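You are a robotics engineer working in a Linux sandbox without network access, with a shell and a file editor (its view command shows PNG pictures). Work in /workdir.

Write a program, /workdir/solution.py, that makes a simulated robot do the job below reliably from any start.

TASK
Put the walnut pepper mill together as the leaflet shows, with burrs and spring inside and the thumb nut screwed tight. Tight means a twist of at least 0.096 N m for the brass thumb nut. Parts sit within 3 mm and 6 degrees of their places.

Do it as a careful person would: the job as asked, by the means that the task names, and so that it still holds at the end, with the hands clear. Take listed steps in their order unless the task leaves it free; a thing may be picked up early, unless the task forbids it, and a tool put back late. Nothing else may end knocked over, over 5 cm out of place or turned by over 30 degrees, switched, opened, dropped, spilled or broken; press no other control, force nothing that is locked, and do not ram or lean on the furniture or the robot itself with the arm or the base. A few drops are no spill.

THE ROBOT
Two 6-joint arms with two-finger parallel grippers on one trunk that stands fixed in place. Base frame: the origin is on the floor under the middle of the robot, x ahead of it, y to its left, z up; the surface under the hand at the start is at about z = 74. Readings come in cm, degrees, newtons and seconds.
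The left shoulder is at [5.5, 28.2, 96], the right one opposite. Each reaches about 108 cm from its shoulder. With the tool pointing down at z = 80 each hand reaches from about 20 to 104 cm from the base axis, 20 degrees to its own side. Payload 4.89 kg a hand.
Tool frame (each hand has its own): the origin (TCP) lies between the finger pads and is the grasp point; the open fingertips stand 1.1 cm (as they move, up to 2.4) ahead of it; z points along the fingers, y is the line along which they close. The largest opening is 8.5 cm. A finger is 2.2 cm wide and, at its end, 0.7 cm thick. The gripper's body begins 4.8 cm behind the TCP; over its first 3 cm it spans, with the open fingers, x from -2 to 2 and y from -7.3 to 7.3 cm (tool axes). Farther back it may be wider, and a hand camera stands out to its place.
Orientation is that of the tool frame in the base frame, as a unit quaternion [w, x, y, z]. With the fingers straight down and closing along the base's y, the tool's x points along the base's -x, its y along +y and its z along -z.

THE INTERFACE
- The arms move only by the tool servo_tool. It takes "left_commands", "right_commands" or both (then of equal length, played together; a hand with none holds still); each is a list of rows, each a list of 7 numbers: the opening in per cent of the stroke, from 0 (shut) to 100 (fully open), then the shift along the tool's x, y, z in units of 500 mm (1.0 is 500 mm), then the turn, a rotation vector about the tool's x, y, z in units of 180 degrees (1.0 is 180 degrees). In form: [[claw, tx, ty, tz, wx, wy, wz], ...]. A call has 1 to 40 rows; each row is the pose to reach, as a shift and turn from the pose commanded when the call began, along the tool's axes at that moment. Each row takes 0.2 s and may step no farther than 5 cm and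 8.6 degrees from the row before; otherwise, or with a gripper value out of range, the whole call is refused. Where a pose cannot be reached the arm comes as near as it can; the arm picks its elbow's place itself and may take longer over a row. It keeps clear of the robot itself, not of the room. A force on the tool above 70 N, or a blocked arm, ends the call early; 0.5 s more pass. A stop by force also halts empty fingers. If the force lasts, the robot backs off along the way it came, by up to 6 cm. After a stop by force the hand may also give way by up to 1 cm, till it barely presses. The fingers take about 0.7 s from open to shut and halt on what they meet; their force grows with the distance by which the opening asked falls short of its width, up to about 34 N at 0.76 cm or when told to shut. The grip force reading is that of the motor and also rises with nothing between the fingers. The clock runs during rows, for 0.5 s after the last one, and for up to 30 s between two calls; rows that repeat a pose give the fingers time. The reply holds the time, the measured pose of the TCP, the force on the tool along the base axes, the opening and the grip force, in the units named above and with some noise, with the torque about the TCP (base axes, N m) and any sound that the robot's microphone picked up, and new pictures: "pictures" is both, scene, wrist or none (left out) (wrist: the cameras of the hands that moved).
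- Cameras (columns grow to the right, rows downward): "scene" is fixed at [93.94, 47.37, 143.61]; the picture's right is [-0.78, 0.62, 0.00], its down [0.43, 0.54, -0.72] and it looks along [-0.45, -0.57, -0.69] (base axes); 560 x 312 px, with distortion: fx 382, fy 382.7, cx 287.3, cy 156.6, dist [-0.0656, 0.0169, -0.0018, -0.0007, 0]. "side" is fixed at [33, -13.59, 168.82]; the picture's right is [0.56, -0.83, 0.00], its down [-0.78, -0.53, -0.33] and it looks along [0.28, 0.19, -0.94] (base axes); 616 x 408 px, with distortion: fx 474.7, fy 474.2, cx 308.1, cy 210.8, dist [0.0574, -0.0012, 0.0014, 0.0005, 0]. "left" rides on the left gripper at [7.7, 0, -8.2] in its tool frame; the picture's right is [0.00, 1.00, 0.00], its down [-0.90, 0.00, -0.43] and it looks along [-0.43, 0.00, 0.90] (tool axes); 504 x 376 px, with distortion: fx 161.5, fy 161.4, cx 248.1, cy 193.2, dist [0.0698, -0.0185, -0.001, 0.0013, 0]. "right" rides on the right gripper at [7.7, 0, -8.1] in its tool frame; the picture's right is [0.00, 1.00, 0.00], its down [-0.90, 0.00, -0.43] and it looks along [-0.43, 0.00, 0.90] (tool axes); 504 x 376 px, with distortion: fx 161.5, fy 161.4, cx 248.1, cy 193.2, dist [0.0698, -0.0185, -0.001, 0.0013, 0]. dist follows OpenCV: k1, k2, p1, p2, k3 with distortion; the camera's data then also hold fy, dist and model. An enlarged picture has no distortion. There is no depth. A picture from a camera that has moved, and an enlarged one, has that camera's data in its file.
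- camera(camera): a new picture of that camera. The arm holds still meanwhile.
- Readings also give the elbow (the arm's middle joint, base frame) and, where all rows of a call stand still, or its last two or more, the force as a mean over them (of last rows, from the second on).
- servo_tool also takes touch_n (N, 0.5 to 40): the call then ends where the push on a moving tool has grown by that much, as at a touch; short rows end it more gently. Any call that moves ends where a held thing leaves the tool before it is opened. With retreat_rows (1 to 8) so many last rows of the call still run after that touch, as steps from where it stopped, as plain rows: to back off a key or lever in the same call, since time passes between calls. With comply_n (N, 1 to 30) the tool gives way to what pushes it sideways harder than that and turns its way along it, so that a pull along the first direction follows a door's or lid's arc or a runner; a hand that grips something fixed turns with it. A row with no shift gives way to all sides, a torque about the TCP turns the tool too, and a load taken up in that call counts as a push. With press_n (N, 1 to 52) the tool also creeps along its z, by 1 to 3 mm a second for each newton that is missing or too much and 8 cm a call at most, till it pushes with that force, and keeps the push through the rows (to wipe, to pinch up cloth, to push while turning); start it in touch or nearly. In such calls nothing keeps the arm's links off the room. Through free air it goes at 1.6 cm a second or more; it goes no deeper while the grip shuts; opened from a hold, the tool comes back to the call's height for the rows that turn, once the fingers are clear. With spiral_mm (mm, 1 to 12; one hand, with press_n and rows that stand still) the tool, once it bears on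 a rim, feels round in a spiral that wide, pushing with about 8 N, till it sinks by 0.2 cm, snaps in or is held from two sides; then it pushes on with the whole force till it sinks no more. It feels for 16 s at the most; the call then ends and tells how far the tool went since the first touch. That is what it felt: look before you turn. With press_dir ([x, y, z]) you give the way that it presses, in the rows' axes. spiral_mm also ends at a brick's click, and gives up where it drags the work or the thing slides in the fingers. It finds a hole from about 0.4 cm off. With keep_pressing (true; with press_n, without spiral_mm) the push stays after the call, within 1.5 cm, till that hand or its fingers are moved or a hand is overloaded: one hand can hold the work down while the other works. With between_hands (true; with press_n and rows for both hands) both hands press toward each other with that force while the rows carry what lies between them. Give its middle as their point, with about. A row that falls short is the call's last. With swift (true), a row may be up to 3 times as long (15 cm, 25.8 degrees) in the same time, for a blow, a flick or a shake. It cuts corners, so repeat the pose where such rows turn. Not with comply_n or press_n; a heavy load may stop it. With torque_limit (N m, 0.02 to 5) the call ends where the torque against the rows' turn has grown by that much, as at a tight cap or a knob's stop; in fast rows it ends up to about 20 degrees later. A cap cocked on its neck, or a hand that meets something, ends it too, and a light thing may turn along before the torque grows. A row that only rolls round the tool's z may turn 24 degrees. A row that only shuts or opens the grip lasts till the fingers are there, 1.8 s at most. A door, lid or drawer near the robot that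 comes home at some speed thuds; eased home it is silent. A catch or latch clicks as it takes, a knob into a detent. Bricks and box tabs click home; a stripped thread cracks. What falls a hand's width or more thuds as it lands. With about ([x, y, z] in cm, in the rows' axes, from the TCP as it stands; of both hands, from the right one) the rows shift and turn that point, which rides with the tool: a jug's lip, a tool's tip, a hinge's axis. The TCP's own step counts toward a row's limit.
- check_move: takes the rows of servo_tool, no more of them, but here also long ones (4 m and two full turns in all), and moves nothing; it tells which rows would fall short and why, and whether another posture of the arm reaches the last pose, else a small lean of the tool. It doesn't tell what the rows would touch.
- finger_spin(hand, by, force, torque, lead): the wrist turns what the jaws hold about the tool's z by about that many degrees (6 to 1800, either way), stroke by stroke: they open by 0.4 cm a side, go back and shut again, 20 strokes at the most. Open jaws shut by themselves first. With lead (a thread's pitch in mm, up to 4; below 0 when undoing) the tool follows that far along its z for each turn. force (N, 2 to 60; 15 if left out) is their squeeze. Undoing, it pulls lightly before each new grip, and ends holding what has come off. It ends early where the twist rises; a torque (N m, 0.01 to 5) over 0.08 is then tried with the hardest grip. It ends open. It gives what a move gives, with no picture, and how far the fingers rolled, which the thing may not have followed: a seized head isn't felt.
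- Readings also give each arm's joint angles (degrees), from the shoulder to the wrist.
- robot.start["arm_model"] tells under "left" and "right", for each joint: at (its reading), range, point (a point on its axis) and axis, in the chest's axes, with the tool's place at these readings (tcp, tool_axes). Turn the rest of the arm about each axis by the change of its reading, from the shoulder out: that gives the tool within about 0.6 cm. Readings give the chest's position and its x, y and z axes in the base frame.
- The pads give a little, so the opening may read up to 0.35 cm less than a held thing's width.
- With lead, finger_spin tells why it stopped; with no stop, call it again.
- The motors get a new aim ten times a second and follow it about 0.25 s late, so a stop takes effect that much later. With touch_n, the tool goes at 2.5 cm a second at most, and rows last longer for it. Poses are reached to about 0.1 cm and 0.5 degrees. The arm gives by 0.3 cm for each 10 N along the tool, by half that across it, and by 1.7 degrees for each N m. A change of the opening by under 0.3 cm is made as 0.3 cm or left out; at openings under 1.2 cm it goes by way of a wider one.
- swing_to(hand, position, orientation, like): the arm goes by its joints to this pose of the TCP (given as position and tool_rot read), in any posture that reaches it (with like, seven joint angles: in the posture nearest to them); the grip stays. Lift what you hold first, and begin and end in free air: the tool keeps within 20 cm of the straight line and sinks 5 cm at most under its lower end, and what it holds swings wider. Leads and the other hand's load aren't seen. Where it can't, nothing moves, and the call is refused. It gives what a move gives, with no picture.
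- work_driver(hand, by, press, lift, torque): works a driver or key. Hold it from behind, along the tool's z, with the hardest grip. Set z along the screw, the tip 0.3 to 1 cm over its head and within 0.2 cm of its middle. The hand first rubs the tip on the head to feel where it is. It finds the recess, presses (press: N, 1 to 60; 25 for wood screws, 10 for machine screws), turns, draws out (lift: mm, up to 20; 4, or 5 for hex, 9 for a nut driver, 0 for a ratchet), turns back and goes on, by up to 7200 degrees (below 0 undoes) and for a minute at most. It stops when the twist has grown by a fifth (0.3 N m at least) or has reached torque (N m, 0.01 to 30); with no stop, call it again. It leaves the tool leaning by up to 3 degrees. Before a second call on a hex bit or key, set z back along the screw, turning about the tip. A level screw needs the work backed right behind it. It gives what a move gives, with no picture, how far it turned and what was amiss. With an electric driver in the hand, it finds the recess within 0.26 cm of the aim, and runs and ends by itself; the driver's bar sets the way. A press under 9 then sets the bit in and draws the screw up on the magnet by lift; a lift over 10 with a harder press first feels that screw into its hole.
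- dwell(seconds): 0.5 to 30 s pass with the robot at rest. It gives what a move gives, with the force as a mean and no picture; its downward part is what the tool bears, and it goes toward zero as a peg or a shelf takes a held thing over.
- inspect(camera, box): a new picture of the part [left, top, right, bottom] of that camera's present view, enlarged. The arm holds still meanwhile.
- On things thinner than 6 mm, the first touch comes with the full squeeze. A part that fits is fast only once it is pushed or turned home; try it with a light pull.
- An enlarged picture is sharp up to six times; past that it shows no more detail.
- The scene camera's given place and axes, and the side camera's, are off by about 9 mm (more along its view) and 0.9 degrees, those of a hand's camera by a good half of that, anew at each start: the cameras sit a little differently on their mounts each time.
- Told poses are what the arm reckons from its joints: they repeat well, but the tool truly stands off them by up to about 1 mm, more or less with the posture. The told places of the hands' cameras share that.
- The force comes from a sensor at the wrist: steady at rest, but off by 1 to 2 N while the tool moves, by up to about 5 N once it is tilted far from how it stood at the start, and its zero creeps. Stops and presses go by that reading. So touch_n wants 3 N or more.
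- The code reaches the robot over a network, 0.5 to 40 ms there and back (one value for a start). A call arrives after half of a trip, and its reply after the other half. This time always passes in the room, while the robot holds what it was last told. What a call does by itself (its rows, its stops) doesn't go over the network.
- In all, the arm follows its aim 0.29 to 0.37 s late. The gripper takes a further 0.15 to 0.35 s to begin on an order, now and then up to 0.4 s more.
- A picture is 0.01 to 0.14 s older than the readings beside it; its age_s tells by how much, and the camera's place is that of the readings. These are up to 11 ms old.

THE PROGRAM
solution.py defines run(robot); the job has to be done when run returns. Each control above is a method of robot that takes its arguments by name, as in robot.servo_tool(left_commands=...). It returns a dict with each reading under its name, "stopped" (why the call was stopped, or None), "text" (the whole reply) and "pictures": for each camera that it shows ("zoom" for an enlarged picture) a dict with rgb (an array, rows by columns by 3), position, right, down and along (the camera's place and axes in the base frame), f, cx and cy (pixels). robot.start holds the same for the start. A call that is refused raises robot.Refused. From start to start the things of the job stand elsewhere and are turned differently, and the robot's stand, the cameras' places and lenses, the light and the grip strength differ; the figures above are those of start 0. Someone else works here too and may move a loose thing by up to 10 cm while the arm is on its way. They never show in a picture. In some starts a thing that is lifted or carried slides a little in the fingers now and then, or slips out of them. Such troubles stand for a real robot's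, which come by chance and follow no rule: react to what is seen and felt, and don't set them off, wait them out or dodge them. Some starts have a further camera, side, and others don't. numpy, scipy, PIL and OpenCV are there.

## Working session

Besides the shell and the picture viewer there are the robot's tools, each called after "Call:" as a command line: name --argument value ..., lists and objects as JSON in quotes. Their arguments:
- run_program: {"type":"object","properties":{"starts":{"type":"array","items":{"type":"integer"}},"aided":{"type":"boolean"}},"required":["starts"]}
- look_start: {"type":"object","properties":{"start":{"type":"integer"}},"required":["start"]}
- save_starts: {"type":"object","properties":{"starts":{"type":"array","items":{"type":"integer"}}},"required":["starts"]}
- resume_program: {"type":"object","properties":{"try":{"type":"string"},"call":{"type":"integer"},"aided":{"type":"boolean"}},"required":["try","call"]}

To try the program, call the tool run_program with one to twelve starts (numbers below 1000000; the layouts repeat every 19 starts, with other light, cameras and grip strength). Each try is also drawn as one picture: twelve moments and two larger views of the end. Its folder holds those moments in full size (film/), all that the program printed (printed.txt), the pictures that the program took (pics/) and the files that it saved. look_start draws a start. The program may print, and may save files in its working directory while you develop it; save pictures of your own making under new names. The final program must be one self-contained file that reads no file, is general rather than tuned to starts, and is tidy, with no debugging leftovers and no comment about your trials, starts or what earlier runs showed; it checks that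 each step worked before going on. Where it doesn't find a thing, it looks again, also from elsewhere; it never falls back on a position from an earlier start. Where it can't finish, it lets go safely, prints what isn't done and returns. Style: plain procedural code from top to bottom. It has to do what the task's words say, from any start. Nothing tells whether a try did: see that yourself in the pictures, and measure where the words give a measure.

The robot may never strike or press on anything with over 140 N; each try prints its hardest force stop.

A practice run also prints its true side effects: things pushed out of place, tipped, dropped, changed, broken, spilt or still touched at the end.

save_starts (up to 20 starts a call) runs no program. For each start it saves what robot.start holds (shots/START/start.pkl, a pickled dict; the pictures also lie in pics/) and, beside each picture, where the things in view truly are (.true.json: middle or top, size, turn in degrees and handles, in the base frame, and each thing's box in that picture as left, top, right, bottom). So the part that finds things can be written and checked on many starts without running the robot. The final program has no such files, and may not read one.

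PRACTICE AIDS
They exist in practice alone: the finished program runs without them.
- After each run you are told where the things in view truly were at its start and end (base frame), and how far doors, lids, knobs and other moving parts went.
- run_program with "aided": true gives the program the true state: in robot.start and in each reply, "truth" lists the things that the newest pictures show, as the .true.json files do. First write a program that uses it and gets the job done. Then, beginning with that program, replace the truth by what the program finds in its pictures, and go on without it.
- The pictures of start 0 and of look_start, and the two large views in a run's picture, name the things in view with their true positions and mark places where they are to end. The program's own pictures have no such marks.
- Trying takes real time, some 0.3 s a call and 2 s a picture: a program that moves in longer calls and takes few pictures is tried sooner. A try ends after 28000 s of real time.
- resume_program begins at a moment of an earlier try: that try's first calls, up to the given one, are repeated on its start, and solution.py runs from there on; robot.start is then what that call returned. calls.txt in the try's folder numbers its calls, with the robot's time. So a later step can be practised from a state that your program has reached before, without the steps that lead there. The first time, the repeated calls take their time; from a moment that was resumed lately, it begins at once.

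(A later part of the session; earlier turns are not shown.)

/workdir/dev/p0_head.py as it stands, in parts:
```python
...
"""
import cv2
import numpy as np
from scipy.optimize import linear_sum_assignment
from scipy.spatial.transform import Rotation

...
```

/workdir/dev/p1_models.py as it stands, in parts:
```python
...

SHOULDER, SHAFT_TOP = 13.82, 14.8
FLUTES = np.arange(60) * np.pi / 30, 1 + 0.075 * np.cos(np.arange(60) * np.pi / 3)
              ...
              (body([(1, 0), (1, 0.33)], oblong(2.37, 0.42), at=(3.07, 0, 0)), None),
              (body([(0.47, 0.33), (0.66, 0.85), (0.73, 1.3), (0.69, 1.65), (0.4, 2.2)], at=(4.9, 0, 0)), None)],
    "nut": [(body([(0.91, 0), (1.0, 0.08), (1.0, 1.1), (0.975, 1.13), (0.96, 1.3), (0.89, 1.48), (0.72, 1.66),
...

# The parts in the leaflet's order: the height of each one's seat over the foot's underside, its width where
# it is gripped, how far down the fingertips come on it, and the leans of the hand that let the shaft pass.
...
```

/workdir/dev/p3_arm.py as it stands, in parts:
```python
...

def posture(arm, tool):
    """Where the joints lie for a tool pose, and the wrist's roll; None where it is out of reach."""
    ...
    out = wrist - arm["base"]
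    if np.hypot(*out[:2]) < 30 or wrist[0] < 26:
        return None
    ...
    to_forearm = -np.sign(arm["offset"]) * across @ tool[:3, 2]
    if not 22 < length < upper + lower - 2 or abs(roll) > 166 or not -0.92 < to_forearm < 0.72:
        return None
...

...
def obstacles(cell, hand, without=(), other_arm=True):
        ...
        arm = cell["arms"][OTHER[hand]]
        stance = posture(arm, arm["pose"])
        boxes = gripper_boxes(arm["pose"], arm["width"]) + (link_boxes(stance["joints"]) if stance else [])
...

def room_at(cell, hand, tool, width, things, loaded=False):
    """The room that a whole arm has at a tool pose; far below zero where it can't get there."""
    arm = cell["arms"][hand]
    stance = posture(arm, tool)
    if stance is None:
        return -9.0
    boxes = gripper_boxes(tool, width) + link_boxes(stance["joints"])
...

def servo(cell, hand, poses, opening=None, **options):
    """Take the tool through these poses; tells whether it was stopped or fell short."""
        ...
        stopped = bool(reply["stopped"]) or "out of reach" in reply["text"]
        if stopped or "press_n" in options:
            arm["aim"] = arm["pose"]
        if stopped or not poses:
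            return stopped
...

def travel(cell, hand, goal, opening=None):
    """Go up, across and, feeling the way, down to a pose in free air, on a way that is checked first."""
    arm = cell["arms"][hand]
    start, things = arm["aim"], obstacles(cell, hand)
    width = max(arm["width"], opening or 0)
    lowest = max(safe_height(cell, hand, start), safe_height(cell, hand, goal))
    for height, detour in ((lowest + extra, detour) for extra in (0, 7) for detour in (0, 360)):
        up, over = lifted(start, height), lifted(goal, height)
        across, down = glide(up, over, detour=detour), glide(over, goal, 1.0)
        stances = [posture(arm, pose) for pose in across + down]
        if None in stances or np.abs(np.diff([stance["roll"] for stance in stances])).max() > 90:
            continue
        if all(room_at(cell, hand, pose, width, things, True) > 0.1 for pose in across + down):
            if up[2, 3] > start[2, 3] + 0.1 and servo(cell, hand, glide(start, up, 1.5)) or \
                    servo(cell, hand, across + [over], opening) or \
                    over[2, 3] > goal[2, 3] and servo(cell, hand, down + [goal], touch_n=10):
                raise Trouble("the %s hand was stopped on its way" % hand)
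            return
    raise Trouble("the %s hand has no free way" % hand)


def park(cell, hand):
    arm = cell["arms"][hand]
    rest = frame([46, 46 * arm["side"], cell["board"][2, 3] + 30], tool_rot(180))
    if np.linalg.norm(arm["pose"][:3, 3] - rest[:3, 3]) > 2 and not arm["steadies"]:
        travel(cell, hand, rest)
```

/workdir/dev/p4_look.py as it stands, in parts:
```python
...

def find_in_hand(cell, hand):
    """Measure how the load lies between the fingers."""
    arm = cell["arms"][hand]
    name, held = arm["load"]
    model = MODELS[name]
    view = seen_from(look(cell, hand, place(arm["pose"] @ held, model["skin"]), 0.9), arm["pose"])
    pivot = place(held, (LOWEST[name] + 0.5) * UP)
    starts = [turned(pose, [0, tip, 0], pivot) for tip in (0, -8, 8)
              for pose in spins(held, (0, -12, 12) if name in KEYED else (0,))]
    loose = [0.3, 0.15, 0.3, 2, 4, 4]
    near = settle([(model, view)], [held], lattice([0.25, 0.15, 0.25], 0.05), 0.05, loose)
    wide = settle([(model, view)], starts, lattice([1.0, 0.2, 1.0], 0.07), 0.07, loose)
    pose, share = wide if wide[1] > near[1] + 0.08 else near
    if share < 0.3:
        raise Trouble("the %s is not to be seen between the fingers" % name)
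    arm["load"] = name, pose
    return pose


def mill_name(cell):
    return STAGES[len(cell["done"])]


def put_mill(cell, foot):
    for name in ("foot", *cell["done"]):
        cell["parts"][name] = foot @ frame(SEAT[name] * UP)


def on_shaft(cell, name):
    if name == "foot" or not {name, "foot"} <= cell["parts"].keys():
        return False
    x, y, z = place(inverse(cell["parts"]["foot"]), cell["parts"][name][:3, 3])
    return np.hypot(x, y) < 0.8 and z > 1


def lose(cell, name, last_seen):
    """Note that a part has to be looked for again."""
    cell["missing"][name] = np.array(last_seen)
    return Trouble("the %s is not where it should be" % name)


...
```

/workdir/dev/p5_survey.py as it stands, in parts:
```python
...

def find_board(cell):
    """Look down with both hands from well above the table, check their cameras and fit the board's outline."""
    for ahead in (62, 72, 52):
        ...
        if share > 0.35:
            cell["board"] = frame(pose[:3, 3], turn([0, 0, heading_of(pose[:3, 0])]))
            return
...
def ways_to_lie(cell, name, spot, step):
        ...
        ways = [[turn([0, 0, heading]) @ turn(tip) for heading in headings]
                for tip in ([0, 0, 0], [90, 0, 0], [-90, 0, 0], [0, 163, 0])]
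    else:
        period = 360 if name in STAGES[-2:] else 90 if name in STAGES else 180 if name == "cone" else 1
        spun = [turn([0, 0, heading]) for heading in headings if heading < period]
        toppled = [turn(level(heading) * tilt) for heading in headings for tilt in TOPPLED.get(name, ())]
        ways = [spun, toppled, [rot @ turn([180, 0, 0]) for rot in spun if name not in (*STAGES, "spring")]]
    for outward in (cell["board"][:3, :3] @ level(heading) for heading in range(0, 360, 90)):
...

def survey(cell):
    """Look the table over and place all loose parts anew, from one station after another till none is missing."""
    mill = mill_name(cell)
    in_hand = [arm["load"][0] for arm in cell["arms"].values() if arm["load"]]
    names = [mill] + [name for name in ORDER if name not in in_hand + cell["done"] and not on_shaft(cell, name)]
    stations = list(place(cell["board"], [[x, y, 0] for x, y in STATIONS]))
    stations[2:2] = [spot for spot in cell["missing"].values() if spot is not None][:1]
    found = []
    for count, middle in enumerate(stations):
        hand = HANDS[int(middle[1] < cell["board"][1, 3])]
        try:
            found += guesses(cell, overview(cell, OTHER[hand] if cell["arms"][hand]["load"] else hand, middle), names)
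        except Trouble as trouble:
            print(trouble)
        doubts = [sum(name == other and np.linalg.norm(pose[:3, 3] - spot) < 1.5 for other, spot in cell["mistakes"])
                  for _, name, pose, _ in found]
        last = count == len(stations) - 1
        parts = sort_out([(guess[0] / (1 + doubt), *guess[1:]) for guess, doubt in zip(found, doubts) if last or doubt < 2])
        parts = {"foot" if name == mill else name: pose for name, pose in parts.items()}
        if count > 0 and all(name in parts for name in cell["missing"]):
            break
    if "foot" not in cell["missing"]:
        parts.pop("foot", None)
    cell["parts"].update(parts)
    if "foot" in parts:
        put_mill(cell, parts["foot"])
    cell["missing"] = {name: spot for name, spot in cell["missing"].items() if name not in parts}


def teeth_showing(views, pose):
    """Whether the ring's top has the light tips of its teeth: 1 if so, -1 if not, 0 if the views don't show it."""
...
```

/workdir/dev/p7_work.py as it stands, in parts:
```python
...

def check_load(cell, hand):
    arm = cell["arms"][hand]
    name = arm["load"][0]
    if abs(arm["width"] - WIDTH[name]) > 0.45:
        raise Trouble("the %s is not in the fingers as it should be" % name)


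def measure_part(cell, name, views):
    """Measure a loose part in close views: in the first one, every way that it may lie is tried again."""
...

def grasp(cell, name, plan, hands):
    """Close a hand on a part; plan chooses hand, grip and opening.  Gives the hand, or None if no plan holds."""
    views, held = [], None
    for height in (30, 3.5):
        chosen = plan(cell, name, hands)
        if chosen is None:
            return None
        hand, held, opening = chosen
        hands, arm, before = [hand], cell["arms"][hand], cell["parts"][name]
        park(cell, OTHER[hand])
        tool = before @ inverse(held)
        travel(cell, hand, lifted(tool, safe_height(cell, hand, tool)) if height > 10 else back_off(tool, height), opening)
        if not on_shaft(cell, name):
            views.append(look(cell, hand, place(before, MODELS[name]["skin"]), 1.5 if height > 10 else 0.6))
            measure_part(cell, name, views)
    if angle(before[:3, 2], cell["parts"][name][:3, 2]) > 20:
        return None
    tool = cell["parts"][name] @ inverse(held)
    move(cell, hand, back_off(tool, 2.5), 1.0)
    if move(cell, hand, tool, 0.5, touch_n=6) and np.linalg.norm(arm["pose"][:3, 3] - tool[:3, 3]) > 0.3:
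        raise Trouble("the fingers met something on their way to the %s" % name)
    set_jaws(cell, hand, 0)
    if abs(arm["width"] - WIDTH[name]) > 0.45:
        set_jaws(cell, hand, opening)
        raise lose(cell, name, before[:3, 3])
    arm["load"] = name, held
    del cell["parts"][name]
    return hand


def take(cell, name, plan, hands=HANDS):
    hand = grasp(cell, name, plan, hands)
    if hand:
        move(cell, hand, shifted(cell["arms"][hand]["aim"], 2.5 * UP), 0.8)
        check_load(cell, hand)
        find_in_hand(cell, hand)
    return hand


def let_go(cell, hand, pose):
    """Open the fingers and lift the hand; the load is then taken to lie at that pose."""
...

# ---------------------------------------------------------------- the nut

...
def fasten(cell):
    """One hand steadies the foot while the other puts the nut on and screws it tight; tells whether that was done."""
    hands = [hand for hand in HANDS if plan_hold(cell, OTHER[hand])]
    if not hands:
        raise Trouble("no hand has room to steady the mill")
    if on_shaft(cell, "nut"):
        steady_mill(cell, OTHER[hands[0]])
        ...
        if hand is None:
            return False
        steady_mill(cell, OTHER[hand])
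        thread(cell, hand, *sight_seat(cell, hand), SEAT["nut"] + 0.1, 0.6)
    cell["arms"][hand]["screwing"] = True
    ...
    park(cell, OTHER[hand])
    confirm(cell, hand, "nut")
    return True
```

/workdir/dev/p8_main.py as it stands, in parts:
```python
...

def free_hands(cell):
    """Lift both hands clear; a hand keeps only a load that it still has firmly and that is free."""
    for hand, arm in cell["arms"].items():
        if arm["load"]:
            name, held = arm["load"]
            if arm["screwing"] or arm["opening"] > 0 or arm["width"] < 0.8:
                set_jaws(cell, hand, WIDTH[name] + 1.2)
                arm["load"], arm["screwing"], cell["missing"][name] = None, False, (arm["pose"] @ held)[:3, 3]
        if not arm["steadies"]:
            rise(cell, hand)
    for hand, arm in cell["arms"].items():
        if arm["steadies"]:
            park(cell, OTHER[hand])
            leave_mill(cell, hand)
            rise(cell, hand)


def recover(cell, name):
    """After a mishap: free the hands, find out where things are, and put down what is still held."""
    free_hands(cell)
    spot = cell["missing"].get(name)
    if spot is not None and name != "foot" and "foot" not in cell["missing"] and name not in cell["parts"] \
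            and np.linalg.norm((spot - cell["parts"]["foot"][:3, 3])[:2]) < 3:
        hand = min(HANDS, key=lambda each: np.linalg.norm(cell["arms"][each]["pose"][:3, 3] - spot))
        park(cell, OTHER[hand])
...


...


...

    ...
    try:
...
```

```bash
cd /workdir/dev; mkdir -p old1; cp p?_*.py old1/; python - <<'E'
def sub(f,a,b,n=1):
    s=open(f).read(); assert s.count(a)>=1,(f,a); open(f,'w').write(s.replace(a,b) if n==0 else s.replace(a,b,n))
def cut(f,a,b,new):
    s=open(f).read(); i=s.index(a); j=s.index(b,i) if b else len(s); open(f,'w').write(s[:i]+new+s[j:])
# ---- models
cut('p1_models.py',"# The parts in the leaflet's order",None,'''# The parts in the leaflet's order; "mill" is the foot with all that is on it so far.  For each: the height of its
# seat over the foot's underside, its width where it is gripped, how far down the fingertips come on it, where it
# is gripped when it doesn't stand, the leans of the hand that let the shaft pass, and its tilts when toppled.
ORDER = ("cone", "ring", "spring", "barrel", "disc", "head", "crank", "nut")
SEAT = dict(cone=1.4, ring=1.4, spring=3.0, barrel=1.4, disc=9.6, head=10.55, crank=13.05, nut=13.85)
WIDTH = dict(mill=5.6, cone=2.0, ring=3.2, spring=1.3, barrel=5.2, disc=5.0, head=5.25, crank=1.78, nut=2.0)
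LOWEST = dict(mill=0.3, cone=0.25, ring=0.3, spring=0.9, barrel=7.4, disc=0.3, head=0.5, crank=0.15, nut=0.3)
WAIST = dict(mill=0.9, cone=0.6, ring=0.9, spring=1.2, barrel=4.6, disc=0.75, head=1.15, crank=0.4, nut=0.7)
LEANS = dict(cone=(27.5, 50), ring=(27.5, 50), spring=(27.5, 50), barrel=(0,), disc=(0, 27.5), head=(0, 27.5),
             crank=(27.5, 0), nut=(0,))
TOPPLED = dict(mill=(100,), cone=(92, 109), ring=(90,), spring=(90,), barrel=(91,), head=(90,), nut=(90,))
KEYED, KEY_PLAY = ("cone", "crank"), 14.5
PITCH_MM, TIGHT = 0.8, 0.096


def mill_model(done):
    return make_model(SOLIDS["foot"] + [pair for name in done for pair in raised(SOLIDS[name], SEAT[name])])


def grip_width(name, held):
    """How wide a part is between the fingers: across its bore, or from end to end."""
    return 2 * MODELS[name]["half"][2] if abs(held[1, 2]) > 0.8 else WIDTH[name]


''')
sub('p1_models.py','''(body([(0.47, 0.33), (0.66, 0.85), (0.73, 1.3), (0.69, 1.65), (0.4, 2.2)], at=(4.9, 0, 0)), None)''','''(body([(0.47, 0.33), (0.66, 0.85), (0.73, 1.3), (0.69, 1.65), (0.4, 2.2)], at=KNOB), None)''')
sub('p1_models.py','SHOULDER, SHAFT_TOP = 13.82, 14.8','SHOULDER, SHAFT_TOP, KNOB = 13.82, 14.8, (4.9, 0, 0)')
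# ---- arm
sub('p3_arm.py','''def servo(cell, hand, poses, opening=None, **options):''','''def lose(cell, name, last_seen, why="is not where it should be"):
    """Note that a part has to be looked for again."""
    cell["missing"][name] = np.array(last_seen)
    return Trouble("the %s %s" % (name, why))


def notice_slips(cell):
    for arm in cell["arms"].values():
        if arm["load"] and arm["width"] < 0.6:
            (name, held), arm["load"], arm["screwing"] = arm["load"], None, False
            raise lose(cell, name, (arm["pose"] @ held)[:3, 3], "has slipped out of the fingers")


def servo(cell, hand, poses, opening=None, **options):''')
sub('p3_arm.py','''        if stopped or "press_n" in options:
            arm["aim"] = arm["pose"]
''','''        if stopped:
            arm["aim"] = arm["pose"]
        notice_slips(cell)
''')
cut('p3_arm.py','def travel(','def park(','''def travel(cell, hand, goal, opening=None):
    """Go up, across and, feeling the way, down to a pose in free air, on a way that is checked first."""
    arm = cell["arms"][hand]
    start, things = arm["aim"], obstacles(cell, hand)
    width = max(arm["width"], opening or 0)
    lowest = max(safe_height(cell, hand, start), safe_height(cell, hand, goal))
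    inward = [-8 * level(heading_of(pose[:3, 3] - arm["base"])) for pose in (start, goal)]
    for extra, draw_in, detour in itertools.product((0, 7), (0, 1), (0, 360)):
        up, over = lifted(start, lowest + extra), lifted(goal, lowest + extra)
        first, second = shifted(up, draw_in * inward[0]), shifted(over, draw_in * inward[1])
        across = glide(up, first)[:3 * draw_in] + glide(first, second, detour=detour) + glide(second, over)
        down = glide(over, goal, 1.0)
        stances = [posture(arm, pose, 4) for pose in across + down]
        if None in stances or np.abs(np.diff([stance["roll"] for stance in stances])).max() > 90:
            continue
        needed = min(0.1, room_at(cell, hand, up, width, things, True, 4) - 0.05)
        if all(room_at(cell, hand, pose, width, things, True, 4) > needed for pose in across + down):
            if up[2, 3] > start[2, 3] + 0.1 and servo(cell, hand, glide(start, up, 1.5)) or \\
                    servo(cell, hand, across, opening) or \\
                    over[2, 3] > goal[2, 3] + 0.05 and servo(cell, hand, down + [goal], touch_n=10):
                raise Trouble("the %s hand was stopped on its way" % hand)
            return
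    raise Trouble("the %s hand has no free way" % hand)


''')
sub('p3_arm.py','def posture(arm, tool):','def posture(arm, tool, leeway=0):')
sub('p3_arm.py','or wrist[0] < 26:','or wrist[0] < 26 - leeway / 4:')
sub('p3_arm.py','''    if not 22 < length < upper + lower - 2 or abs(roll) > 166 or not -0.92 < to_forearm < 0.72:''','''    if not 22 < length < upper + lower - 2 + leeway / 4 or abs(roll) > 166 + leeway or \\
            not -0.92 - leeway / 400 < to_forearm < 0.72 + leeway / 400:''')
sub('p3_arm.py','''def room_at(cell, hand, tool, width, things, loaded=False):''','''def room_at(cell, hand, tool, width, things, loaded=False, leeway=0):''')
sub('p3_arm.py','''    stance = posture(arm, tool)
    if stance is None:
        return -9.0''','''    stance = posture(arm, tool, leeway)
    if stance is None:
        return -9.0''')
sub('p3_arm.py','stance = posture(arm, arm["pose"])','stance = posture(arm, arm["pose"], 8)')
sub('p0_head.py','import cv2\n','import itertools\n\nimport cv2\n')
sub('p0_head.py','from scipy.optimize import linear_sum_assignment\n','')
# ---- look
cut('p4_look.py','def find_in_hand(',None,'''def find_in_hand(cell, hand):
    """Measure how the load lies between the fingers; it may have slid or turned there."""
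    arm = cell["arms"][hand]
    name, held = arm["load"]
    model = MODELS[name]
    pairs = [(model, seen_from(look(cell, hand, place(arm["pose"] @ held, model["skin"]), 0.9), arm["pose"]))]
    depth = 0.02 if name == "spring" else 0.25
    near = settle(pairs, [held], lattice([0.25, 0.15, depth], 0.05), 0.05, [0.3, 0.15, depth, 0.5, 0.5, 4])
    starts = [turned(pose, tip, (0, 0, fingertip(arm["width"]) - 0.6))
              for pose in spins(held, range(-36, 37, 12) if name in KEYED else (0,))
              for tip in itertools.product((0, -8, 8), (0, -8, 8, -16, 16), (0,))]
    wide = settle(pairs, starts, lattice([0.8, 0.15, 0.8], 0.07), 0.07, [0.3, 0.15, 0.3, 5, 5, 5], 8)
    pose, share = wide if wide[1] > near[1] + (0.15 if name == "spring" else 0.07) else near
    if share < 0.3:
        raise Trouble("the %s is not to be made out between the fingers" % name)
    arm["load"] = name, pose


def on_shaft(cell, name):
    if not {name, "mill"} <= cell["parts"].keys():
        return False
    x, y, z = place(inverse(cell["parts"]["mill"]), cell["parts"][name][:3, 3])
    return np.hypot(x, y) < 0.8 and z > 1


def stands_by_mill(cell, hand, tool, spread):
    """Shifts of a tool pose that show the shaft from either side: (how wide apart they are, from 0 to 2; poses)."""
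    arm = cell["arms"][hand]
    eye, tip = (tool @ arm["lens"])[:3, 3], place(cell["parts"]["mill"], SHAFT_TOP * UP)
    ahead, side = unit(tool[:3, 0] * [1, 1, 0]), unit(tool[:3, 1] * [1, 1, 0])
    forward = -0.28 if tool[2, 0] > 0.25 else 0.28
    things = obstacles(cell, hand)
    apart, stands = 0, []
    for sign in (1, -1):
        for scale, ahead_scale in ((1, 1), (1, 0), (0.6, 0.6), (0.6, -1), (0.3, 0.3), (0, -1)):
            offset = (eye[2] - tip[2]) * (ahead_scale * forward * ahead + scale * sign * spread * side)
            stand = shifted(tool, (tip + offset - eye) * [1, 1, 0])
            if room_at(cell, hand, stand, arm["width"], things, True) > 0.4:
                apart += 0.4 + 0.4 * scale + 0.2 * ahead_scale
                stands.append(stand)
                break
    return apart, stands


def views_of_mill(cell, hand, choices, spread, points):
    """Look from either side of the shaft with one of these {key: (worth, tool pose)}; gives the key and the views."""
    arm, views = cell["arms"][hand], []
    found = {key: stands_by_mill(cell, hand, tool, spread) for key, (_, tool) in choices.items()}
    key = max(choices, key=lambda each: choices[each][0] + 1.5 * found[each][0])
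    for stand in sorted(found[key][1], key=lambda pose: np.linalg.norm(pose[:3, 3] - arm["pose"][:3, 3])):
        travel(cell, hand, stand)
        views.append(look(cell, hand, points, 1.0))
        views[-1]["blocks"] += [(inverse(pose), half) for pose, half, _ in load_box(arm, arm["pose"])]
    if not views:
        raise Trouble("there is no room to look at the mill")
    return key, views


def fit_mill(cell, views):
    """Measure the place and turn of the mill as far as it is built."""
    model, expected = MODELS["mill"], at_rest(cell, "mill", cell["parts"]["mill"])
    pose, share = settle([(model, view) for view in views], [expected], lattice([0.9, 0.9, 0], 0.07), 0.07,
                         [0.3, 0.3, 0.05, 0.2, 0.2, 1])
    if share < 0.3:
        raise lose(cell, "mill", expected[:3, 3])
    shaft = make_model(model["solids"][2:4], 0.1, model["solids"][:2] + model["solids"][4:])
    pairs = [(shaft, view) for view in views]
    loose = [0.08, 0.08, 0.03, 0.1, 0.1, 1 if cell["done"] else 6]
    turns = (0,) if cell["done"] else np.arange(-40, 50, 10)
    fits = [refine(pairs, start, loose, (3, 2, 2, 1.5, 1.5)) for start in spins(pose, turns)]
    pose = refine(pairs, max(fits, key=lambda fit: np.divide(*support(pairs, fit))), loose, (2, 1.5, 1.5))
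    cell["parts"]["mill"] = frame(pose[:3, 3], turn([0, 0, heading_of(pose[:3, 0])]))


def find_on_shaft(cell, hand, name):
    """Look from both sides for a part on the shaft; gives its height over its seat, or None if it isn't there."""
    mill, arm = cell["parts"]["mill"], cell["arms"][hand]
    model = make_model(raised(SOLIDS[name], SEAT[name]), around=MODELS["mill"]["solids"])
    choices = {heading: (0, frame(place(mill, (SHAFT_TOP + 6) * UP), tool_rot(heading))) for heading in (180, 110, 250)}
    choices["as it is"] = 0.5, arm["aim"]
    _, views = views_of_mill(cell, hand, choices, 0.5, place(mill, np.r_[model["skin"], model["skin"] + 2 * UP]))
    pairs = [(model, view) for view in views]
    starts, loose = [mill], [0.15, 0.15, 0.2, 2, 2, 5]
    if name == "crank":
        starts = [frame(mill[:3, 3], rot) @ turned(np.eye(4), [0, sag, 0], (2.0, 0, SEAT[name]))
                  for rot in (turn([0, 0, spin]) @ mill[:3, :3] for spin in range(0, 360, 10)) for sag in (0, 8)]
    travel_left = max(SHAFT_TOP - SEAT[name], 1) / 2
    near = settle(pairs, starts, lattice([0.25, 0.25, 0.15], 0.07), 0.07, loose)
    wide = settle(pairs, starts, lattice([0.25, 0.25, travel_left], 0.07) + travel_left * UP, 0.07, loose)
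    pose, share = wide if wide[1] > near[1] + 0.1 else near
    if share < 0.3:
        return None
    cell["parts"][name] = pose @ frame(SEAT[name] * UP)
    return cell["parts"][name][2, 3] - mill[2, 3] - SEAT[name]


''')
# ---- survey
sub('p5_survey.py','''            cell["board"] = frame(pose[:3, 3], turn([0, 0, heading_of(pose[:3, 0])]))''','''            top = middle[2, 3] if abs(pose[2, 3] - middle[2, 3]) < 0.3 else pose[2, 3]
            cell["board"] = frame([*pose[:2, 3], top], turn([0, 0, heading_of(pose[:3, 0])]))''')
sub('p5_survey.py','[0, 163, 0]','[0, -163, 0]')
sub('p5_survey.py','''period = 360 if name in STAGES[-2:] else 90 if name in STAGES else 180 if name == "cone" else 1''','''period = dict(mill=360 if "crank" in cell["done"] else 90, cone=180).get(name, 1)''')
sub('p5_survey.py','''if name not in (*STAGES, "spring")]]''','''if name not in ("mill", "spring")]]''')
cut('p5_survey.py','def survey(','def teeth_showing','''def survey(cell):
    """Look the table over and place all loose parts anew, from one station after another till none is missing."""
    in_hand = [arm["load"][0] for arm in cell["arms"].values() if arm["load"]]
    names = [name for name in ("mill", *ORDER) if name not in in_hand + cell["done"] and not on_shaft(cell, name)]
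    stations = list(place(cell["board"], [[x, y, 0] for x, y in STATIONS]))
    stations[2:2] = [spot for spot in cell["missing"].values() if spot is not None][:1]
    found, parts = [], {}
    for count, middle in enumerate(stations):
        hand = HANDS[int(middle[1] < cell["board"][1, 3])]
        try:
            found += guesses(cell, overview(cell, OTHER[hand] if cell["arms"][hand]["load"] else hand, middle), names)
        except Trouble as trouble:
            print(trouble)
        doubts = [sum(name == other and np.linalg.norm(pose[:3, 3] - spot) < 1.5 for other, spot in cell["mistakes"])
                  for _, name, pose, _ in found]
        parts = sort_out([(guess[0] / (1 + doubt), *guess[1:]) for guess, doubt in zip(found, doubts)
                          if doubt < 2 or count == len(stations) - 1])
        if count > 0 and all(name in parts for name in cell["missing"]):
            break
    if "mill" in parts and "mill" not in cell["missing"] and \\
            np.linalg.norm((parts["mill"] - cell["parts"]["mill"])[:3, 3]) < 0.6:
        del parts["mill"]
    cell["parts"].update(parts)
    cell["missing"] = {name: spot for name, spot in cell["missing"].items() if name not in parts}


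''')
E
cat > p6_handle.py <<'E'
# ---------------------------------------------------------------- choosing a grip

def grip_on(name, rot, centre, limits, aside=0.0):
    """A part's pose in the tool frame when a point of it is held near the fingertips.

    rot is the tool's rotation in the part's frame; limits are (direction, distance) pairs in that frame: how far
    the pads may reach from the point.
    """
    tip = fingertip(grip_width(name, rot.T)) - PAD_CORNER
    corners = np.array([[x * (1.1 - PAD_CORNER), 0, tip] for x in (-1, 1)])
    point = np.array([-aside, 0, tip - 0.6])
    for direction, distance in limits * 6:
        way = (direction @ rot) * [1, 0, 1]
        over = ((corners - point) @ way).max() + PAD_CORNER * np.linalg.norm(way) - distance
        point = point + max(over, 0) * way / max(way @ way, 0.1)
    return inverse(frame(centre - rot @ point, rot))


def upright_grip(name, spin, lean, extra=0.0, at=(0, 0, 0)):
    return grip_on(name, tool_rot(spin, lean), at + (LOWEST[name] + extra + 0.5) * UP, [(-UP, 0.5)],
                   0.3 * np.sign(lean) * (abs(lean) < 35))


def back_off(tool, distance):
    """A pose on the way in to a grip: as nearly above it as the open fingers allow."""
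    return shifted(tool, distance * unit(UP - tool[2, 1] * tool[:3, 1]))


def strain(arm, tool):
    """How awkward a pose is for an arm, from 0 to about 1."""
    stance = posture(arm, tool)
    return 0.5 * (stance["roll"] / 166) ** 4 + 5 * max(stance["stretch"] - 0.85, 0) + \
        max(-tool[1, 3] * arm["side"], 0) / 60


def rate(cell, hand, tool, width, things, loaded=False):
    """The worth of a pose that is reached from above: its room, less its strain; None where it won't do."""
    room = room_at(cell, hand, tool, width, things)
    for height in (3, 7, 11, 15, 19):
        if room > 0.15:
            room = min(room, room_at(cell, hand, back_off(tool, height), width, things, loaded))
    return min(room, 1.2) - 0.4 * strain(cell["arms"][hand], tool) if room > 0.15 else None


def pick_ratings(cell, hand, name, grips):
    """(worth, grip, opening) for each grip with which a loose part can be taken."""
    points, weights = obstacles(cell, hand, [name], False)
    own = place(cell["parts"][name], MODELS[name]["skin"])
    things = np.concatenate([points, own]), np.r_[weights, np.full(len(own), 4.0)]
    for held in grips:
        tool = cell["parts"][name] @ inverse(held)
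        for play, cost in ((1.6, 0), (0.9, 0.3)) if tool[2, 2] < -0.45 else ():
            worth = rate(cell, hand, tool, grip_width(name, held) + play, things)
            if worth is not None:
                yield worth - cost, held, grip_width(name, held) + play


def seat_ratings(cell, hand, name, held, turns):
    """{turn on the shaft: worth} for each turn with which a held part can be brought to its seat."""
    things, mill = obstacles(cell, hand, [name, "mill"], False), cell["parts"]["mill"]
    rated = {}
    for spin, pose in zip(turns, spins(mill @ frame((SEAT[name] + 0.3) * UP), turns)):
        if name == "crank" and np.abs(wrap(heading_of(pose[:3, 0]) - np.array(cell["crank_headings"]))).min() > 45:
            continue
        swept = spins(shifted(pose, (SHOULDER - SEAT[name]) * UP), (-KEY_PLAY, KEY_PLAY) if name in KEYED else ())
        if all(room_at(cell, hand, each @ inverse(held), WIDTH[name], things) > 0.15 for each in swept):
            rated[spin] = rate(cell, hand, pose @ inverse(held), WIDTH[name] + 1.2, things)
    return {spin: worth for spin, worth in rated.items() if worth is not None}


def plan_mount(cell, name, hands=HANDS):
    """The best (hand, grip, opening) that takes a part from where it lies straight to its seat, or None."""
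    tilt, plans = angle(cell["parts"][name][:3, 2], UP), []
    for hand, (rank, lean) in itertools.product(hands if tilt < 40 else (), enumerate(LEANS[name])):
        seats = seat_ratings(cell, hand, name, upright_grip(name, 0, lean), range(0, 360, 15))
        for extra, spin in itertools.product((0, 0.3) if name == "crank" or tilt > 8 else (0,), range(0, 360, 15)):
            fitting = [worth for turned_by, worth in seats.items() if name not in KEYED or (turned_by - spin) % 90 == 0]
            if name == "crank":
                fitting = seat_ratings(cell, hand, name, upright_grip(name, spin, lean), range(0, 360, 90)).values()
            grips = [upright_grip(name, spin, lean, extra)] if fitting else []
            plans += [(worth + max(fitting) - 0.5 * rank - extra, hand, held, opening)
                      for worth, held, opening in pick_ratings(cell, hand, name, grips)]
    return max(plans, key=lambda plan: plan[0])[1:] if plans else None


def shifting_grips(cell, name):
    """Grips with which a part can be carried elsewhere and, where it doesn't stand, turned toward upright."""
    part, all_round = cell["parts"][name], range(0, 360, 15)
    tilt, down = angle(part[:3, 2], UP), -part[2, :3]
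    if tilt < 40:
        holds = [(0, (0, 0, 0))] + [(0.3, (0, 0, 0))] * (tilt > 8 or name == "crank") + [(0.9, KNOB)] * (name == "crank")
        return [upright_grip(name, spin, lean, extra, at)
                for spin in all_round for lean in (0, 25, -25, 45) for extra, at in holds]
    centre = KNOB + 1.35 * UP if name == "crank" and tilt < 125 else WAIST[name] * UP
    middle = place(part, centre)
    floor, base = (down, middle[2] - ground(cell, middle) - 0.2), (-UP, min(centre[2] - 0.15, 0.9))
    if tilt > 125:
        return [grip_on(name, tool_rot(spin, lean), centre, [floor, (-np.sign(lean) * level(spin), WIDTH[name] / 2 - 0.15)])
                for spin in all_round for lean in (-150, -135, -120, 120, 135, 150, 180)]
    grips = [grip_on(name, tool_rot(heading_of(down) + spin, lean), centre, [floor] + [base] * (abs(lean) < 70))
             for spin in (-15, 0, 15, 165, 180, 195) for size in (35, 45, 55, 65, 90, 115) for lean in (-size, size)]
    if name not in ("mill", "barrel", "crank"):
        grips += [grip_on(name, part[:3, :3].T @ tool_rot(heading_of(part[:3, 2]) + spin, lean), MODELS[name]["middle"],
                          [floor], aside) for spin in (-90, 90) for lean in (0, -30, 30) for aside in (0, -0.5, 0.5)]
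    return grips


def ways_down(name, held):
    """(cost, lean of the hand) for setting a load down, the cheapest first: upright, or as near to it as may be."""
    half = MODELS[name]["half"]
    steepest, ways = np.degrees(np.arctan2(half[:2].max(), half[2])), []
    for lean in np.arange(-55, 56, 2.5):
        tilt = angle(tool_rot(0, lean) @ held[:3, 2], UP)
        costs = [rest / 60 + abs(tilt - rest) / 20 for rest in (*TOPPLED.get(name, ()), 180)]
        ways.append((min(1.5 * tilt / steepest, *costs) + abs(lean) / 1000, lean))
    return sorted(ways)


def plan_shift(cell, name, hands=HANDS):
    """The best (hand, grip, opening) for moving a part to a better place, or None."""
    plans = [(worth - 1.5 * ways_down(name, held)[0][0] - 0.5 * (abs(held[1, 2]) > 0.8 or np.hypot(*held[:2, 3]) > 4.5),
              hand, held, opening)
             for hand in hands for worth, held, opening in pick_ratings(cell, hand, name, shifting_grips(cell, name))]
    return max(plans, key=lambda plan: plan[0])[1:] if plans else None


def free_spots(cell, name, near):
    """Places on the board with room all round, a little way from where a part was, the best first."""
    spots = place(cell["board"], lattice([8, 22, 0], 2) - [1, 0, 0])
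    spots = spots[np.linalg.norm((spots - near)[:, :2], axis=1) > 4]
    room = np.full(len(spots), 7.0)
    for other, pose in cell["parts"].items():
        points = place(pose, MODELS[other]["skin"])
        gaps = np.linalg.norm(spots[:, None, :2] - points[:, :2], axis=2) - 0.4 * (points[:, 2] - spots[:, 2:])
        room = np.minimum(room, gaps.min(1) - MODELS[name]["half"][0] + 1)
    unhandy = np.abs(spots[:, 1]) + np.abs(spots[:, 0] - 62)
    cost = 0.04 * np.linalg.norm(spots - near, axis=1) + (0.2 if name == "mill" else 0.03) * unhandy - room
    return spots[np.argsort(cost)]


def plan_set_down(cell, hand):
    """The best pose on the board for the load; one that will lie on its side is turned to face a hand."""
    arm = cell["arms"][hand]
    name, held = arm["load"]
    things, spots = obstacles(cell, hand), free_spots(cell, name, arm["pose"][:3, 3])[:48:4]
    for _, lean in ways_down(name, held)[::2]:
        places = []
        for (rank, spot), heading in itertools.product(enumerate(spots), range(0, 360, 20)):
            part = frame(rot=tool_rot(heading, lean)) @ held
            part = at_rest(cell, name, shifted(part, spot - place(part, MODELS[name]["middle"])))
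            worth = rate(cell, hand, shifted(part @ inverse(held), 0.3 * UP), arm["width"] + 1.2, things, True)
            if worth is not None:
                places.append((worth - 0.15 * rank + abs(part[1, 2]), part))
        if places:
            return max(places, key=lambda pair: pair[0])[1]
    raise Trouble("there is no room to put the %s down" % name)


def stand_off(tool, distance):
    return shifted(tool, -distance * unit(tool[:3, 2] * [1, 1, 0]) + 0.1 * distance * UP)


def plan_hold(cell, hand):
    """The best (worth, tool pose) for steadying the foot while the other hand turns the nut, or None."""
    mill = cell["parts"]["mill"]
    above = [frame(place(mill, height * UP), tool_rot(heading)) for height in (16.4, 21) for heading in range(0, 360, 45)]
    stances = [posture(cell["arms"][OTHER[hand]], tool) for tool in above]
    if stances.count(None) > 4:
        return None
    boxes = [box for tool in above for box in gripper_boxes(tool, 3)[10:]]
    column = points_on(boxes + link_boxes(next(filter(None, stances))["joints"]))
    things = obstacles(cell, hand, other_arm=False)
    plans = []
    for spin in range(0, 360, 10):
        tool = mill @ inverse(upright_grip("mill", spin, 60))
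        worth = rate(cell, hand, stand_off(tool, 8), STROKE, things)
        if worth is not None and min(room_at(cell, hand, stand_off(tool, d), STROKE, things) for d in (0, 3)) > 0.15:
            boxes = gripper_boxes(tool, STROKE)[11:12] + link_boxes(posture(cell["arms"][hand], tool)["joints"])
            apart = clearance(cell, boxes, (column, np.full(len(column), 0.5)))
            if apart > 0.3:
                plans.append((worth + apart, tool))
    return max(plans, key=lambda plan: plan[0], default=None)


def crank_headings(cell):
    """The ways in which the crank may point so that a hand can still steady the mill for the nut."""
    headings = []
    for mill in spins(cell["parts"]["mill"], (0,) if "crank" in cell["done"] else (0, 90, 180, 270)):
        built = {name: mill @ frame(SEAT[name] * UP) for name in ("barrel", "head", "crank")}
        if any(plan_hold(dict(cell, parts=dict(built, mill=mill)), hand) for hand in HANDS):
            headings.append(heading_of(mill[:3, 0]))
    return headings


E
python - <<'E'
s=open('/workdir/dev/p7_work.py').read()
head=s[:s.index('HOPS =')]
measure=s[s.index('def measure_part'):s.index('def grasp(')]
new=head+'''def check_load(cell, hand):
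    arm = cell["arms"][hand]
    if abs(arm["width"] - grip_width(*arm["load"])) > 0.45:
        raise Trouble("the %s is not in the fingers as it should be" % arm["load"][0])


'''+measure+'''def grasp(cell, name, plan, hands):
    """Close a hand on a part; plan chooses hand, grip and opening.  Gives the hand, or None if no plan holds."""
    views = []
    for close in (False, True):
        chosen = plan(cell, name, hands)
        if chosen is None:
            return None
        hand, held, opening = chosen
        hands, arm, before = [hand], cell["arms"][hand], cell["parts"][name]
        park(cell, OTHER[hand])
        tool = before @ inverse(held)
        travel(cell, hand, back_off(tool, 3.5) if close else lifted(tool, safe_height(cell, hand, tool)), opening)
        if not on_shaft(cell, name):
            views.append(look(cell, hand, place(before, MODELS[name]["skin"]), 0.6 if close else 1.5))
            measure_part(cell, name, views)
    if angle(before[:3, 2], cell["parts"][name][:3, 2]) > 20:
        return None
    tool = cell["parts"][name] @ inverse(held)
    move(cell, hand, back_off(tool, 2.5), 1.0)
    if move(cell, hand, tool, 0.5, touch_n=6) and np.linalg.norm(arm["pose"][:3, 3] - tool[:3, 3]) > 0.3:
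        raise Trouble("the fingers met something on their way to the %s" % name)
    set_jaws(cell, hand, 0)
    if abs(arm["width"] - grip_width(name, held)) > 0.45:
        set_jaws(cell, hand, opening)
        raise lose(cell, name, before[:3, 3])
    arm["load"] = name, held
    del cell["parts"][name]
    return hand


def take(cell, name, plan, hands=HANDS):
    hand = grasp(cell, name, plan, hands)
    if hand:
        move(cell, hand, shifted(cell["arms"][hand]["aim"], 2.5 * UP), 0.8)
        check_load(cell, hand)
        find_in_hand(cell, hand)
    return hand


def let_go(cell, hand, pose):
    """Open the fingers and lift the hand; the load is then taken to lie at that pose."""
    arm = cell["arms"][hand]
    name, held = arm["load"]
    arm["load"], arm["screwing"], cell["parts"][name] = None, False, pose
    set_jaws(cell, hand, max(arm["width"], grip_width(name, held)) + 1.2)
    rise(cell, hand)


def set_down(cell, hand):
    """Put the load down on a free spot of the board; tells whether it is sure to stay as it was put."""
    name, held = cell["arms"][hand]["load"]
    part = plan_set_down(cell, hand)
    tool = part @ inverse(held)
    travel(cell, hand, shifted(tool, 1.5 * UP))
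    move(cell, hand, shifted(tool, -0.05 * UP), 0.1, touch_n=3.5)
    let_go(cell, hand, part)
    tilt = angle(part[:3, 2], UP)
    if 12 < tilt and all(abs(tilt - rest) > 12 for rest in (*TOPPLED.get(name, ()), 180)):
        cell["missing"][name] = part[:3, 3]
        survey(cell)


def shift(cell, name):
    """Move a part to a handier place or nearer to upright; where no hand can get at it, move a neighbour."""
    away = {other: np.linalg.norm((pose - cell["parts"][name])[:2, 3]) for other, pose in cell["parts"].items()}
    for other in sorted(away, key=away.get):
        if away[other] < 16 and other not in cell["missing"] and plan_shift(cell, other):
            hand = take(cell, other, plan_shift)
            if hand:
                set_down(cell, hand)
            return
    raise Trouble("no hand can get at the %s" % name)


def steer(cell, hand, goal):
    """Bring the tool to a pose as closely as the arm can, correcting by its readings."""
    arm = cell["arms"][hand]
    move(cell, hand, goal, 1.0)
    for _ in range(3):
        miss = goal[:3, 3] - arm["pose"][:3, 3]
        if np.hypot(*miss[:2]) < 0.05:
            break
        aim = shifted(arm["aim"], miss * [1, 1, 0])
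        servo(cell, hand, [shifted(aim, 0.3 * UP), aim, aim])


def sight_seat(cell, hand):
    """Hover by the shaft and measure it and the load; gives the load's pose if it could sink to the foot's underside."""
    name, held = cell["arms"][hand]["load"]
    mill, choices = cell["parts"]["mill"], {}
    for spin, worth in seat_ratings(cell, hand, name, held, range(0, 360, 90 if name in KEYED else 15)).items():
        tool = spins(mill, [spin])[0] @ inverse(held)
        if name == "crank" and "nut" in cell["parts"]:
            to_nut = place(inverse(mill), cell["parts"]["nut"][:3, 3])
            worth -= max(level(spin) @ to_nut, 0) * 100 / np.linalg.norm(to_nut) ** 3
        choices[spin] = worth, lifted(tool, safe_height(cell, hand, tool))
    if not choices:
        raise Trouble("the %s can't be brought to its seat with this grip" % name)
    spin, views = views_of_mill(cell, hand, choices, 0.4, place(mill, MODELS["foot"]["skin"]))
    check_load(cell, hand)
    fit_mill(cell, views)
    find_in_hand(cell, hand)
    return spins(cell["parts"]["mill"], [spin])[0]


def lowest_release(cell, hand, tool):
    """How far down the shaft the hand can bring its load before it would touch the mill."""
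    arm = cell["arms"][hand]
    name, points = arm["load"][0], place(cell["parts"]["mill"], MODELS["mill"]["edges"][:, :3])
    for height in SEAT[name] + np.arange(0, 1.6, 0.05):
        above = [shifted(tool, (height + more) * UP) for more in (0, 1, 3, 6)]
        if all(posture(arm, pose, 4) and clearance(cell, gripper_boxes(pose, arm["width"]),
                                                    (points, np.ones(len(points)))) > 0.1 for pose in above):
            return height
    raise Trouble("the %s can't be brought down to its seat with this grip" % name)


def sweep(cell, hand, pose, axis, by):
    """Turn the load about the shaft to either side of a pose, as far as the arm can, and back to it."""
    angles = by * np.r_[np.linspace(0, -1, 6), np.linspace(-1, 1, 11), np.linspace(1, 0, 6), 0]
    poses = [turned(pose, spin * UP, axis) for spin in angles]
    things = obstacles(cell, hand, ["mill"])
    servo(cell, hand, [pose for pose in poses if room_at(cell, hand, pose, 2.0, things, leeway=4) > 0.1] or [pose])


def thread(cell, hand, seat, hops):
    """Lower the load down the shaft by touch; tells whether it got to its seat.

    Where it catches, it is lifted a little and tried close by.  A square hole is turned to and fro on the shaft's
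    shoulder till it drops on, and then once more through its play, which leaves the shaft true to it.
    """
    arm = cell["arms"][hand]
    name, held = arm["load"]
    tool = seat @ inverse(held)
    goal, slack = (SEAT[name] + 0.1, 0.6) if name == "nut" else (lowest_release(cell, hand, tool), 0.22)
    travel(cell, hand, lifted(tool, safe_height(cell, hand, tool)))
    steer(cell, hand, shifted(tool, (SHAFT_TOP + 0.4) * UP))
    centred = shifted(arm["aim"], (tool[2, 3] - arm["aim"][2, 3]) * UP)
    for count, hop in enumerate(hops):
        line = shifted(centred, turn([0, 0, heading_of(tool[:3, 0])]) @ hop)
        if count:
            move(cell, hand, shifted(arm["aim"], 0.4 * UP), 0.2)
            move(cell, hand, shifted(line, (arm["aim"][2, 3] - line[2, 3]) * UP))
        reached = lower(cell, hand, line, max(goal, SHOULDER - 0.6), 0.1)
        if name in KEYED and abs(reached - SHOULDER) < 0.4:
            sweep(cell, hand, shifted(line, (reached - 0.15) * UP), seat[:3, 3], KEY_PLAY * (1 + count % 3))
            reached = lower(cell, hand, line, SHOULDER - 0.6, 0.1)
        if reached < SHOULDER - 0.4:
            if name in KEYED:
                sweep(cell, hand, arm["aim"], seat[:3, 3], KEY_PLAY)
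            if lower(cell, hand, line, goal + 1.2, 0.5) < goal + 1.4:
                lower(cell, hand, line, goal, 0.1)
        check_load(cell, hand)
        if arm["pose"][2, 3] - line[2, 3] < goal + slack + 0.03 * count:
            return True
    return False


def lower(cell, hand, line, height, step):
    """Feel the way down till the load is at that height over the foot's underside; gives the height reached."""
    arm = cell["arms"][hand]
    if height < arm["aim"][2, 3] - line[2, 3]:
        move(cell, hand, shifted(line, height * UP), step, touch_n=4)
    return arm["pose"][2, 3] - line[2, 3]


def bring_to_seat(cell, hand):
    """Thread the load on the shaft, measuring anew and searching wider where it won't go; gives its pose."""
    name = cell["arms"][hand]["load"][0]
    for radius, first in ((0.12, 0), (0.25, 0), (0.18, 45)):
        seat = sight_seat(cell, hand)
        if thread(cell, hand, seat, [np.zeros(3)] + [radius * level(first + way) for way in (0, 180, 90, 270)]):
            if name in KEYED:
                cell["parts"]["mill"] = seat
            return seat @ frame(SEAT[name] * UP)
    raise Trouble("the %s catches on the shaft" % name)


def confirm(cell, hand, name):
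    """See that a part is on its seat, and count it as part of the mill."""
    height = find_on_shaft(cell, hand, name)
    if height is None:
        cell["parts"].pop(name, None)
        raise lose(cell, name, cell["parts"]["mill"][:3, 3] + [5, 0, 0], "is not on the shaft")
    cell["missing"].pop(name, None)
    if height > dict(spring=0.7, crank=0.6).get(name, 0.27):
        raise Trouble("the %s has not gone down to its seat" % name)
    part, mill = cell["parts"].pop(name), cell["parts"]["mill"]
    if name == "crank":
        cell["parts"]["mill"] = frame(mill[:3, 3], turn([0, 0, heading_of(part[:3, 0])]))
    cell["done"].append(name)
    MODELS["mill"] = mill_model(cell["done"])
    print("the %s is on" % name)


'''
nut=s[s.index('# ---------------------------------------------------------------- the nut'):]
nut=nut.replace('"foot"','"mill"')
nut=nut.replace('''; tells whether that was done."""''','''."""''')
nut=nut.replace('''    if not hands:
        raise Trouble("no hand has room to steady the mill")
''','''    if not hands:
        return shift(cell, "mill")
''')
nut=nut.replace("            return False\n","            return\n").replace("    confirm(cell, hand, \"nut\")\n    return True\n","    confirm(cell, hand, \"nut\")\n")
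nut=nut.replace('''thread(cell, hand, *sight_seat(cell, hand), SEAT["nut"] + 0.1, 0.6)''','bring_to_seat(cell, hand)')
open('/workdir/dev/p7_work.py','w').write(new+nut)
s=open('/workdir/dev/p8_main.py').read()
i=s.index('def free_hands'); j=s.index('def withdraw')
s=s[:i]+'''def free_hands(cell):
    """Lift both hands clear; a hand lets go of a nut that is on its thread."""
    for hand, arm in cell["arms"].items():
        if arm["screwing"]:
            cell["missing"]["nut"] = arm["pose"][:3, 3]
            let_go(cell, hand, arm["pose"] @ arm["load"][1])
        if not arm["steadies"]:
            rise(cell, hand)
    for hand, arm in cell["arms"].items():
        if arm["steadies"]:
            park(cell, OTHER[hand])
            leave_mill(cell, hand)
            rise(cell, hand)


def recover(cell, name):
    """After a mishap: free the hands, find out where things are, and put down what is still held."""
    free_hands(cell)
    spot = cell["missing"].get(name)
    if spot is not None and "mill" in cell["parts"] and np.linalg.norm((spot - cell["parts"]["mill"][:3, 3])[:2]) < 3:
        hand = min(HANDS, key=lambda each: np.linalg.norm(cell["arms"][each]["pose"][:3, 3] - spot))
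        park(cell, OTHER[hand])
        cell["parts"].pop(name, None)
        if name != "nut":
            return confirm(cell, hand, name)
        if find_on_shaft(cell, hand, name) is not None:
            del cell["missing"][name]
    if cell["missing"] or not on_shaft(cell, name):
        survey(cell)
    for hand, arm in cell["arms"].items():
        if arm["load"] and "mill" not in cell["missing"]:
            set_down(cell, hand)


def stands_well(cell):
    """Whether the mill stands flat, clear of the board's edge, and where both hands can work on it."""
    mill = cell["parts"]["mill"]
    if angle(mill[:3, 2], UP) > 4 or on_board(cell, mill[:3, 3], -2) != on_board(cell, mill[:3, 3], 2.5):
        return False
    cell["crank_headings"] = crank_headings(cell)
    return len(cell["crank_headings"]) >= (1 if cell["done"] else 3)


def advance(cell, name):
    """Take the next step with a part."""
    for needed in ("mill", name):
        if needed in cell["missing"]:
            raise Trouble("the %s has not been found" % needed)
    if not stands_well(cell):
        shift(cell, "mill")
    elif name == "nut":
        fasten(cell)
    elif plan_mount(cell, name) is None:
        shift(cell, name)
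    else:
        hand = take(cell, name, plan_mount)
        if hand:
            let_go(cell, hand, bring_to_seat(cell, hand))
            confirm(cell, hand, name)


def put_on(cell, name):
    troubled = False
    for _ in range(30):
        try:
            (recover if troubled else advance)(cell, name)
            troubled = False
        except Trouble as trouble:
            print(trouble)
            troubled = True
        if name in cell["done"]:
            return
    raise Trouble("the %s could not be put on" % name)


'''+s[j:]
s=s.replace('missing=dict.fromkeys(SEAT)','missing=dict.fromkeys(("mill", *ORDER))').replace('''    try:
        find_board''','''    MODELS["mill"] = mill_model([])
    try:
        find_board''')
open('/workdir/dev/p8_main.py','w').write(s)
E
cat t11.py | head -40
```

```text
from dv import *
import json
def layout(k):
    st=L(f'../shots/{k}/start.pkl'); T={}
    for f in glob.glob(f'../shots/{k}/pics/*.true.json'):
        j=json.load(open(f)); j=j['things'] if isinstance(j,dict) else j
        for t in j: T[t['name']]=t
    b=T['grey plastic board']
    cell=dict(arms={h:make_arm(st,h) for h in HANDS},done=[],board=frame(b['centre'][:2]+[b['foot_top_z'][1]],turn([0,0,b['yaw']+90])))
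    cell['parts']={NAMES[n]:truth_pose(t) for n,t in T.items() if n in NAMES}
    return cell,T,st
if __name__=='__main__':
  for k in range(19):
    cell,T,st=layout(k); foot=cell['parts']['foot']; s=''
    for q in range(4):
        f=foot@frame(rot=turn([0,0,90*q]))
        cell['parts']={n:f@frame(SEAT[n]*UP) for n in ('foot',)+ORDER[:-1]}
        for h in HANDS:
            p=plan_hold(cell,h); s+='%s %s '%(h[0],'  --     ' if p is None else '%4.1f %4.0f'%(p[0],heading_of(p[1][:3,0])))
        s+='|'
    print(k,foot[:2,3],s)
```

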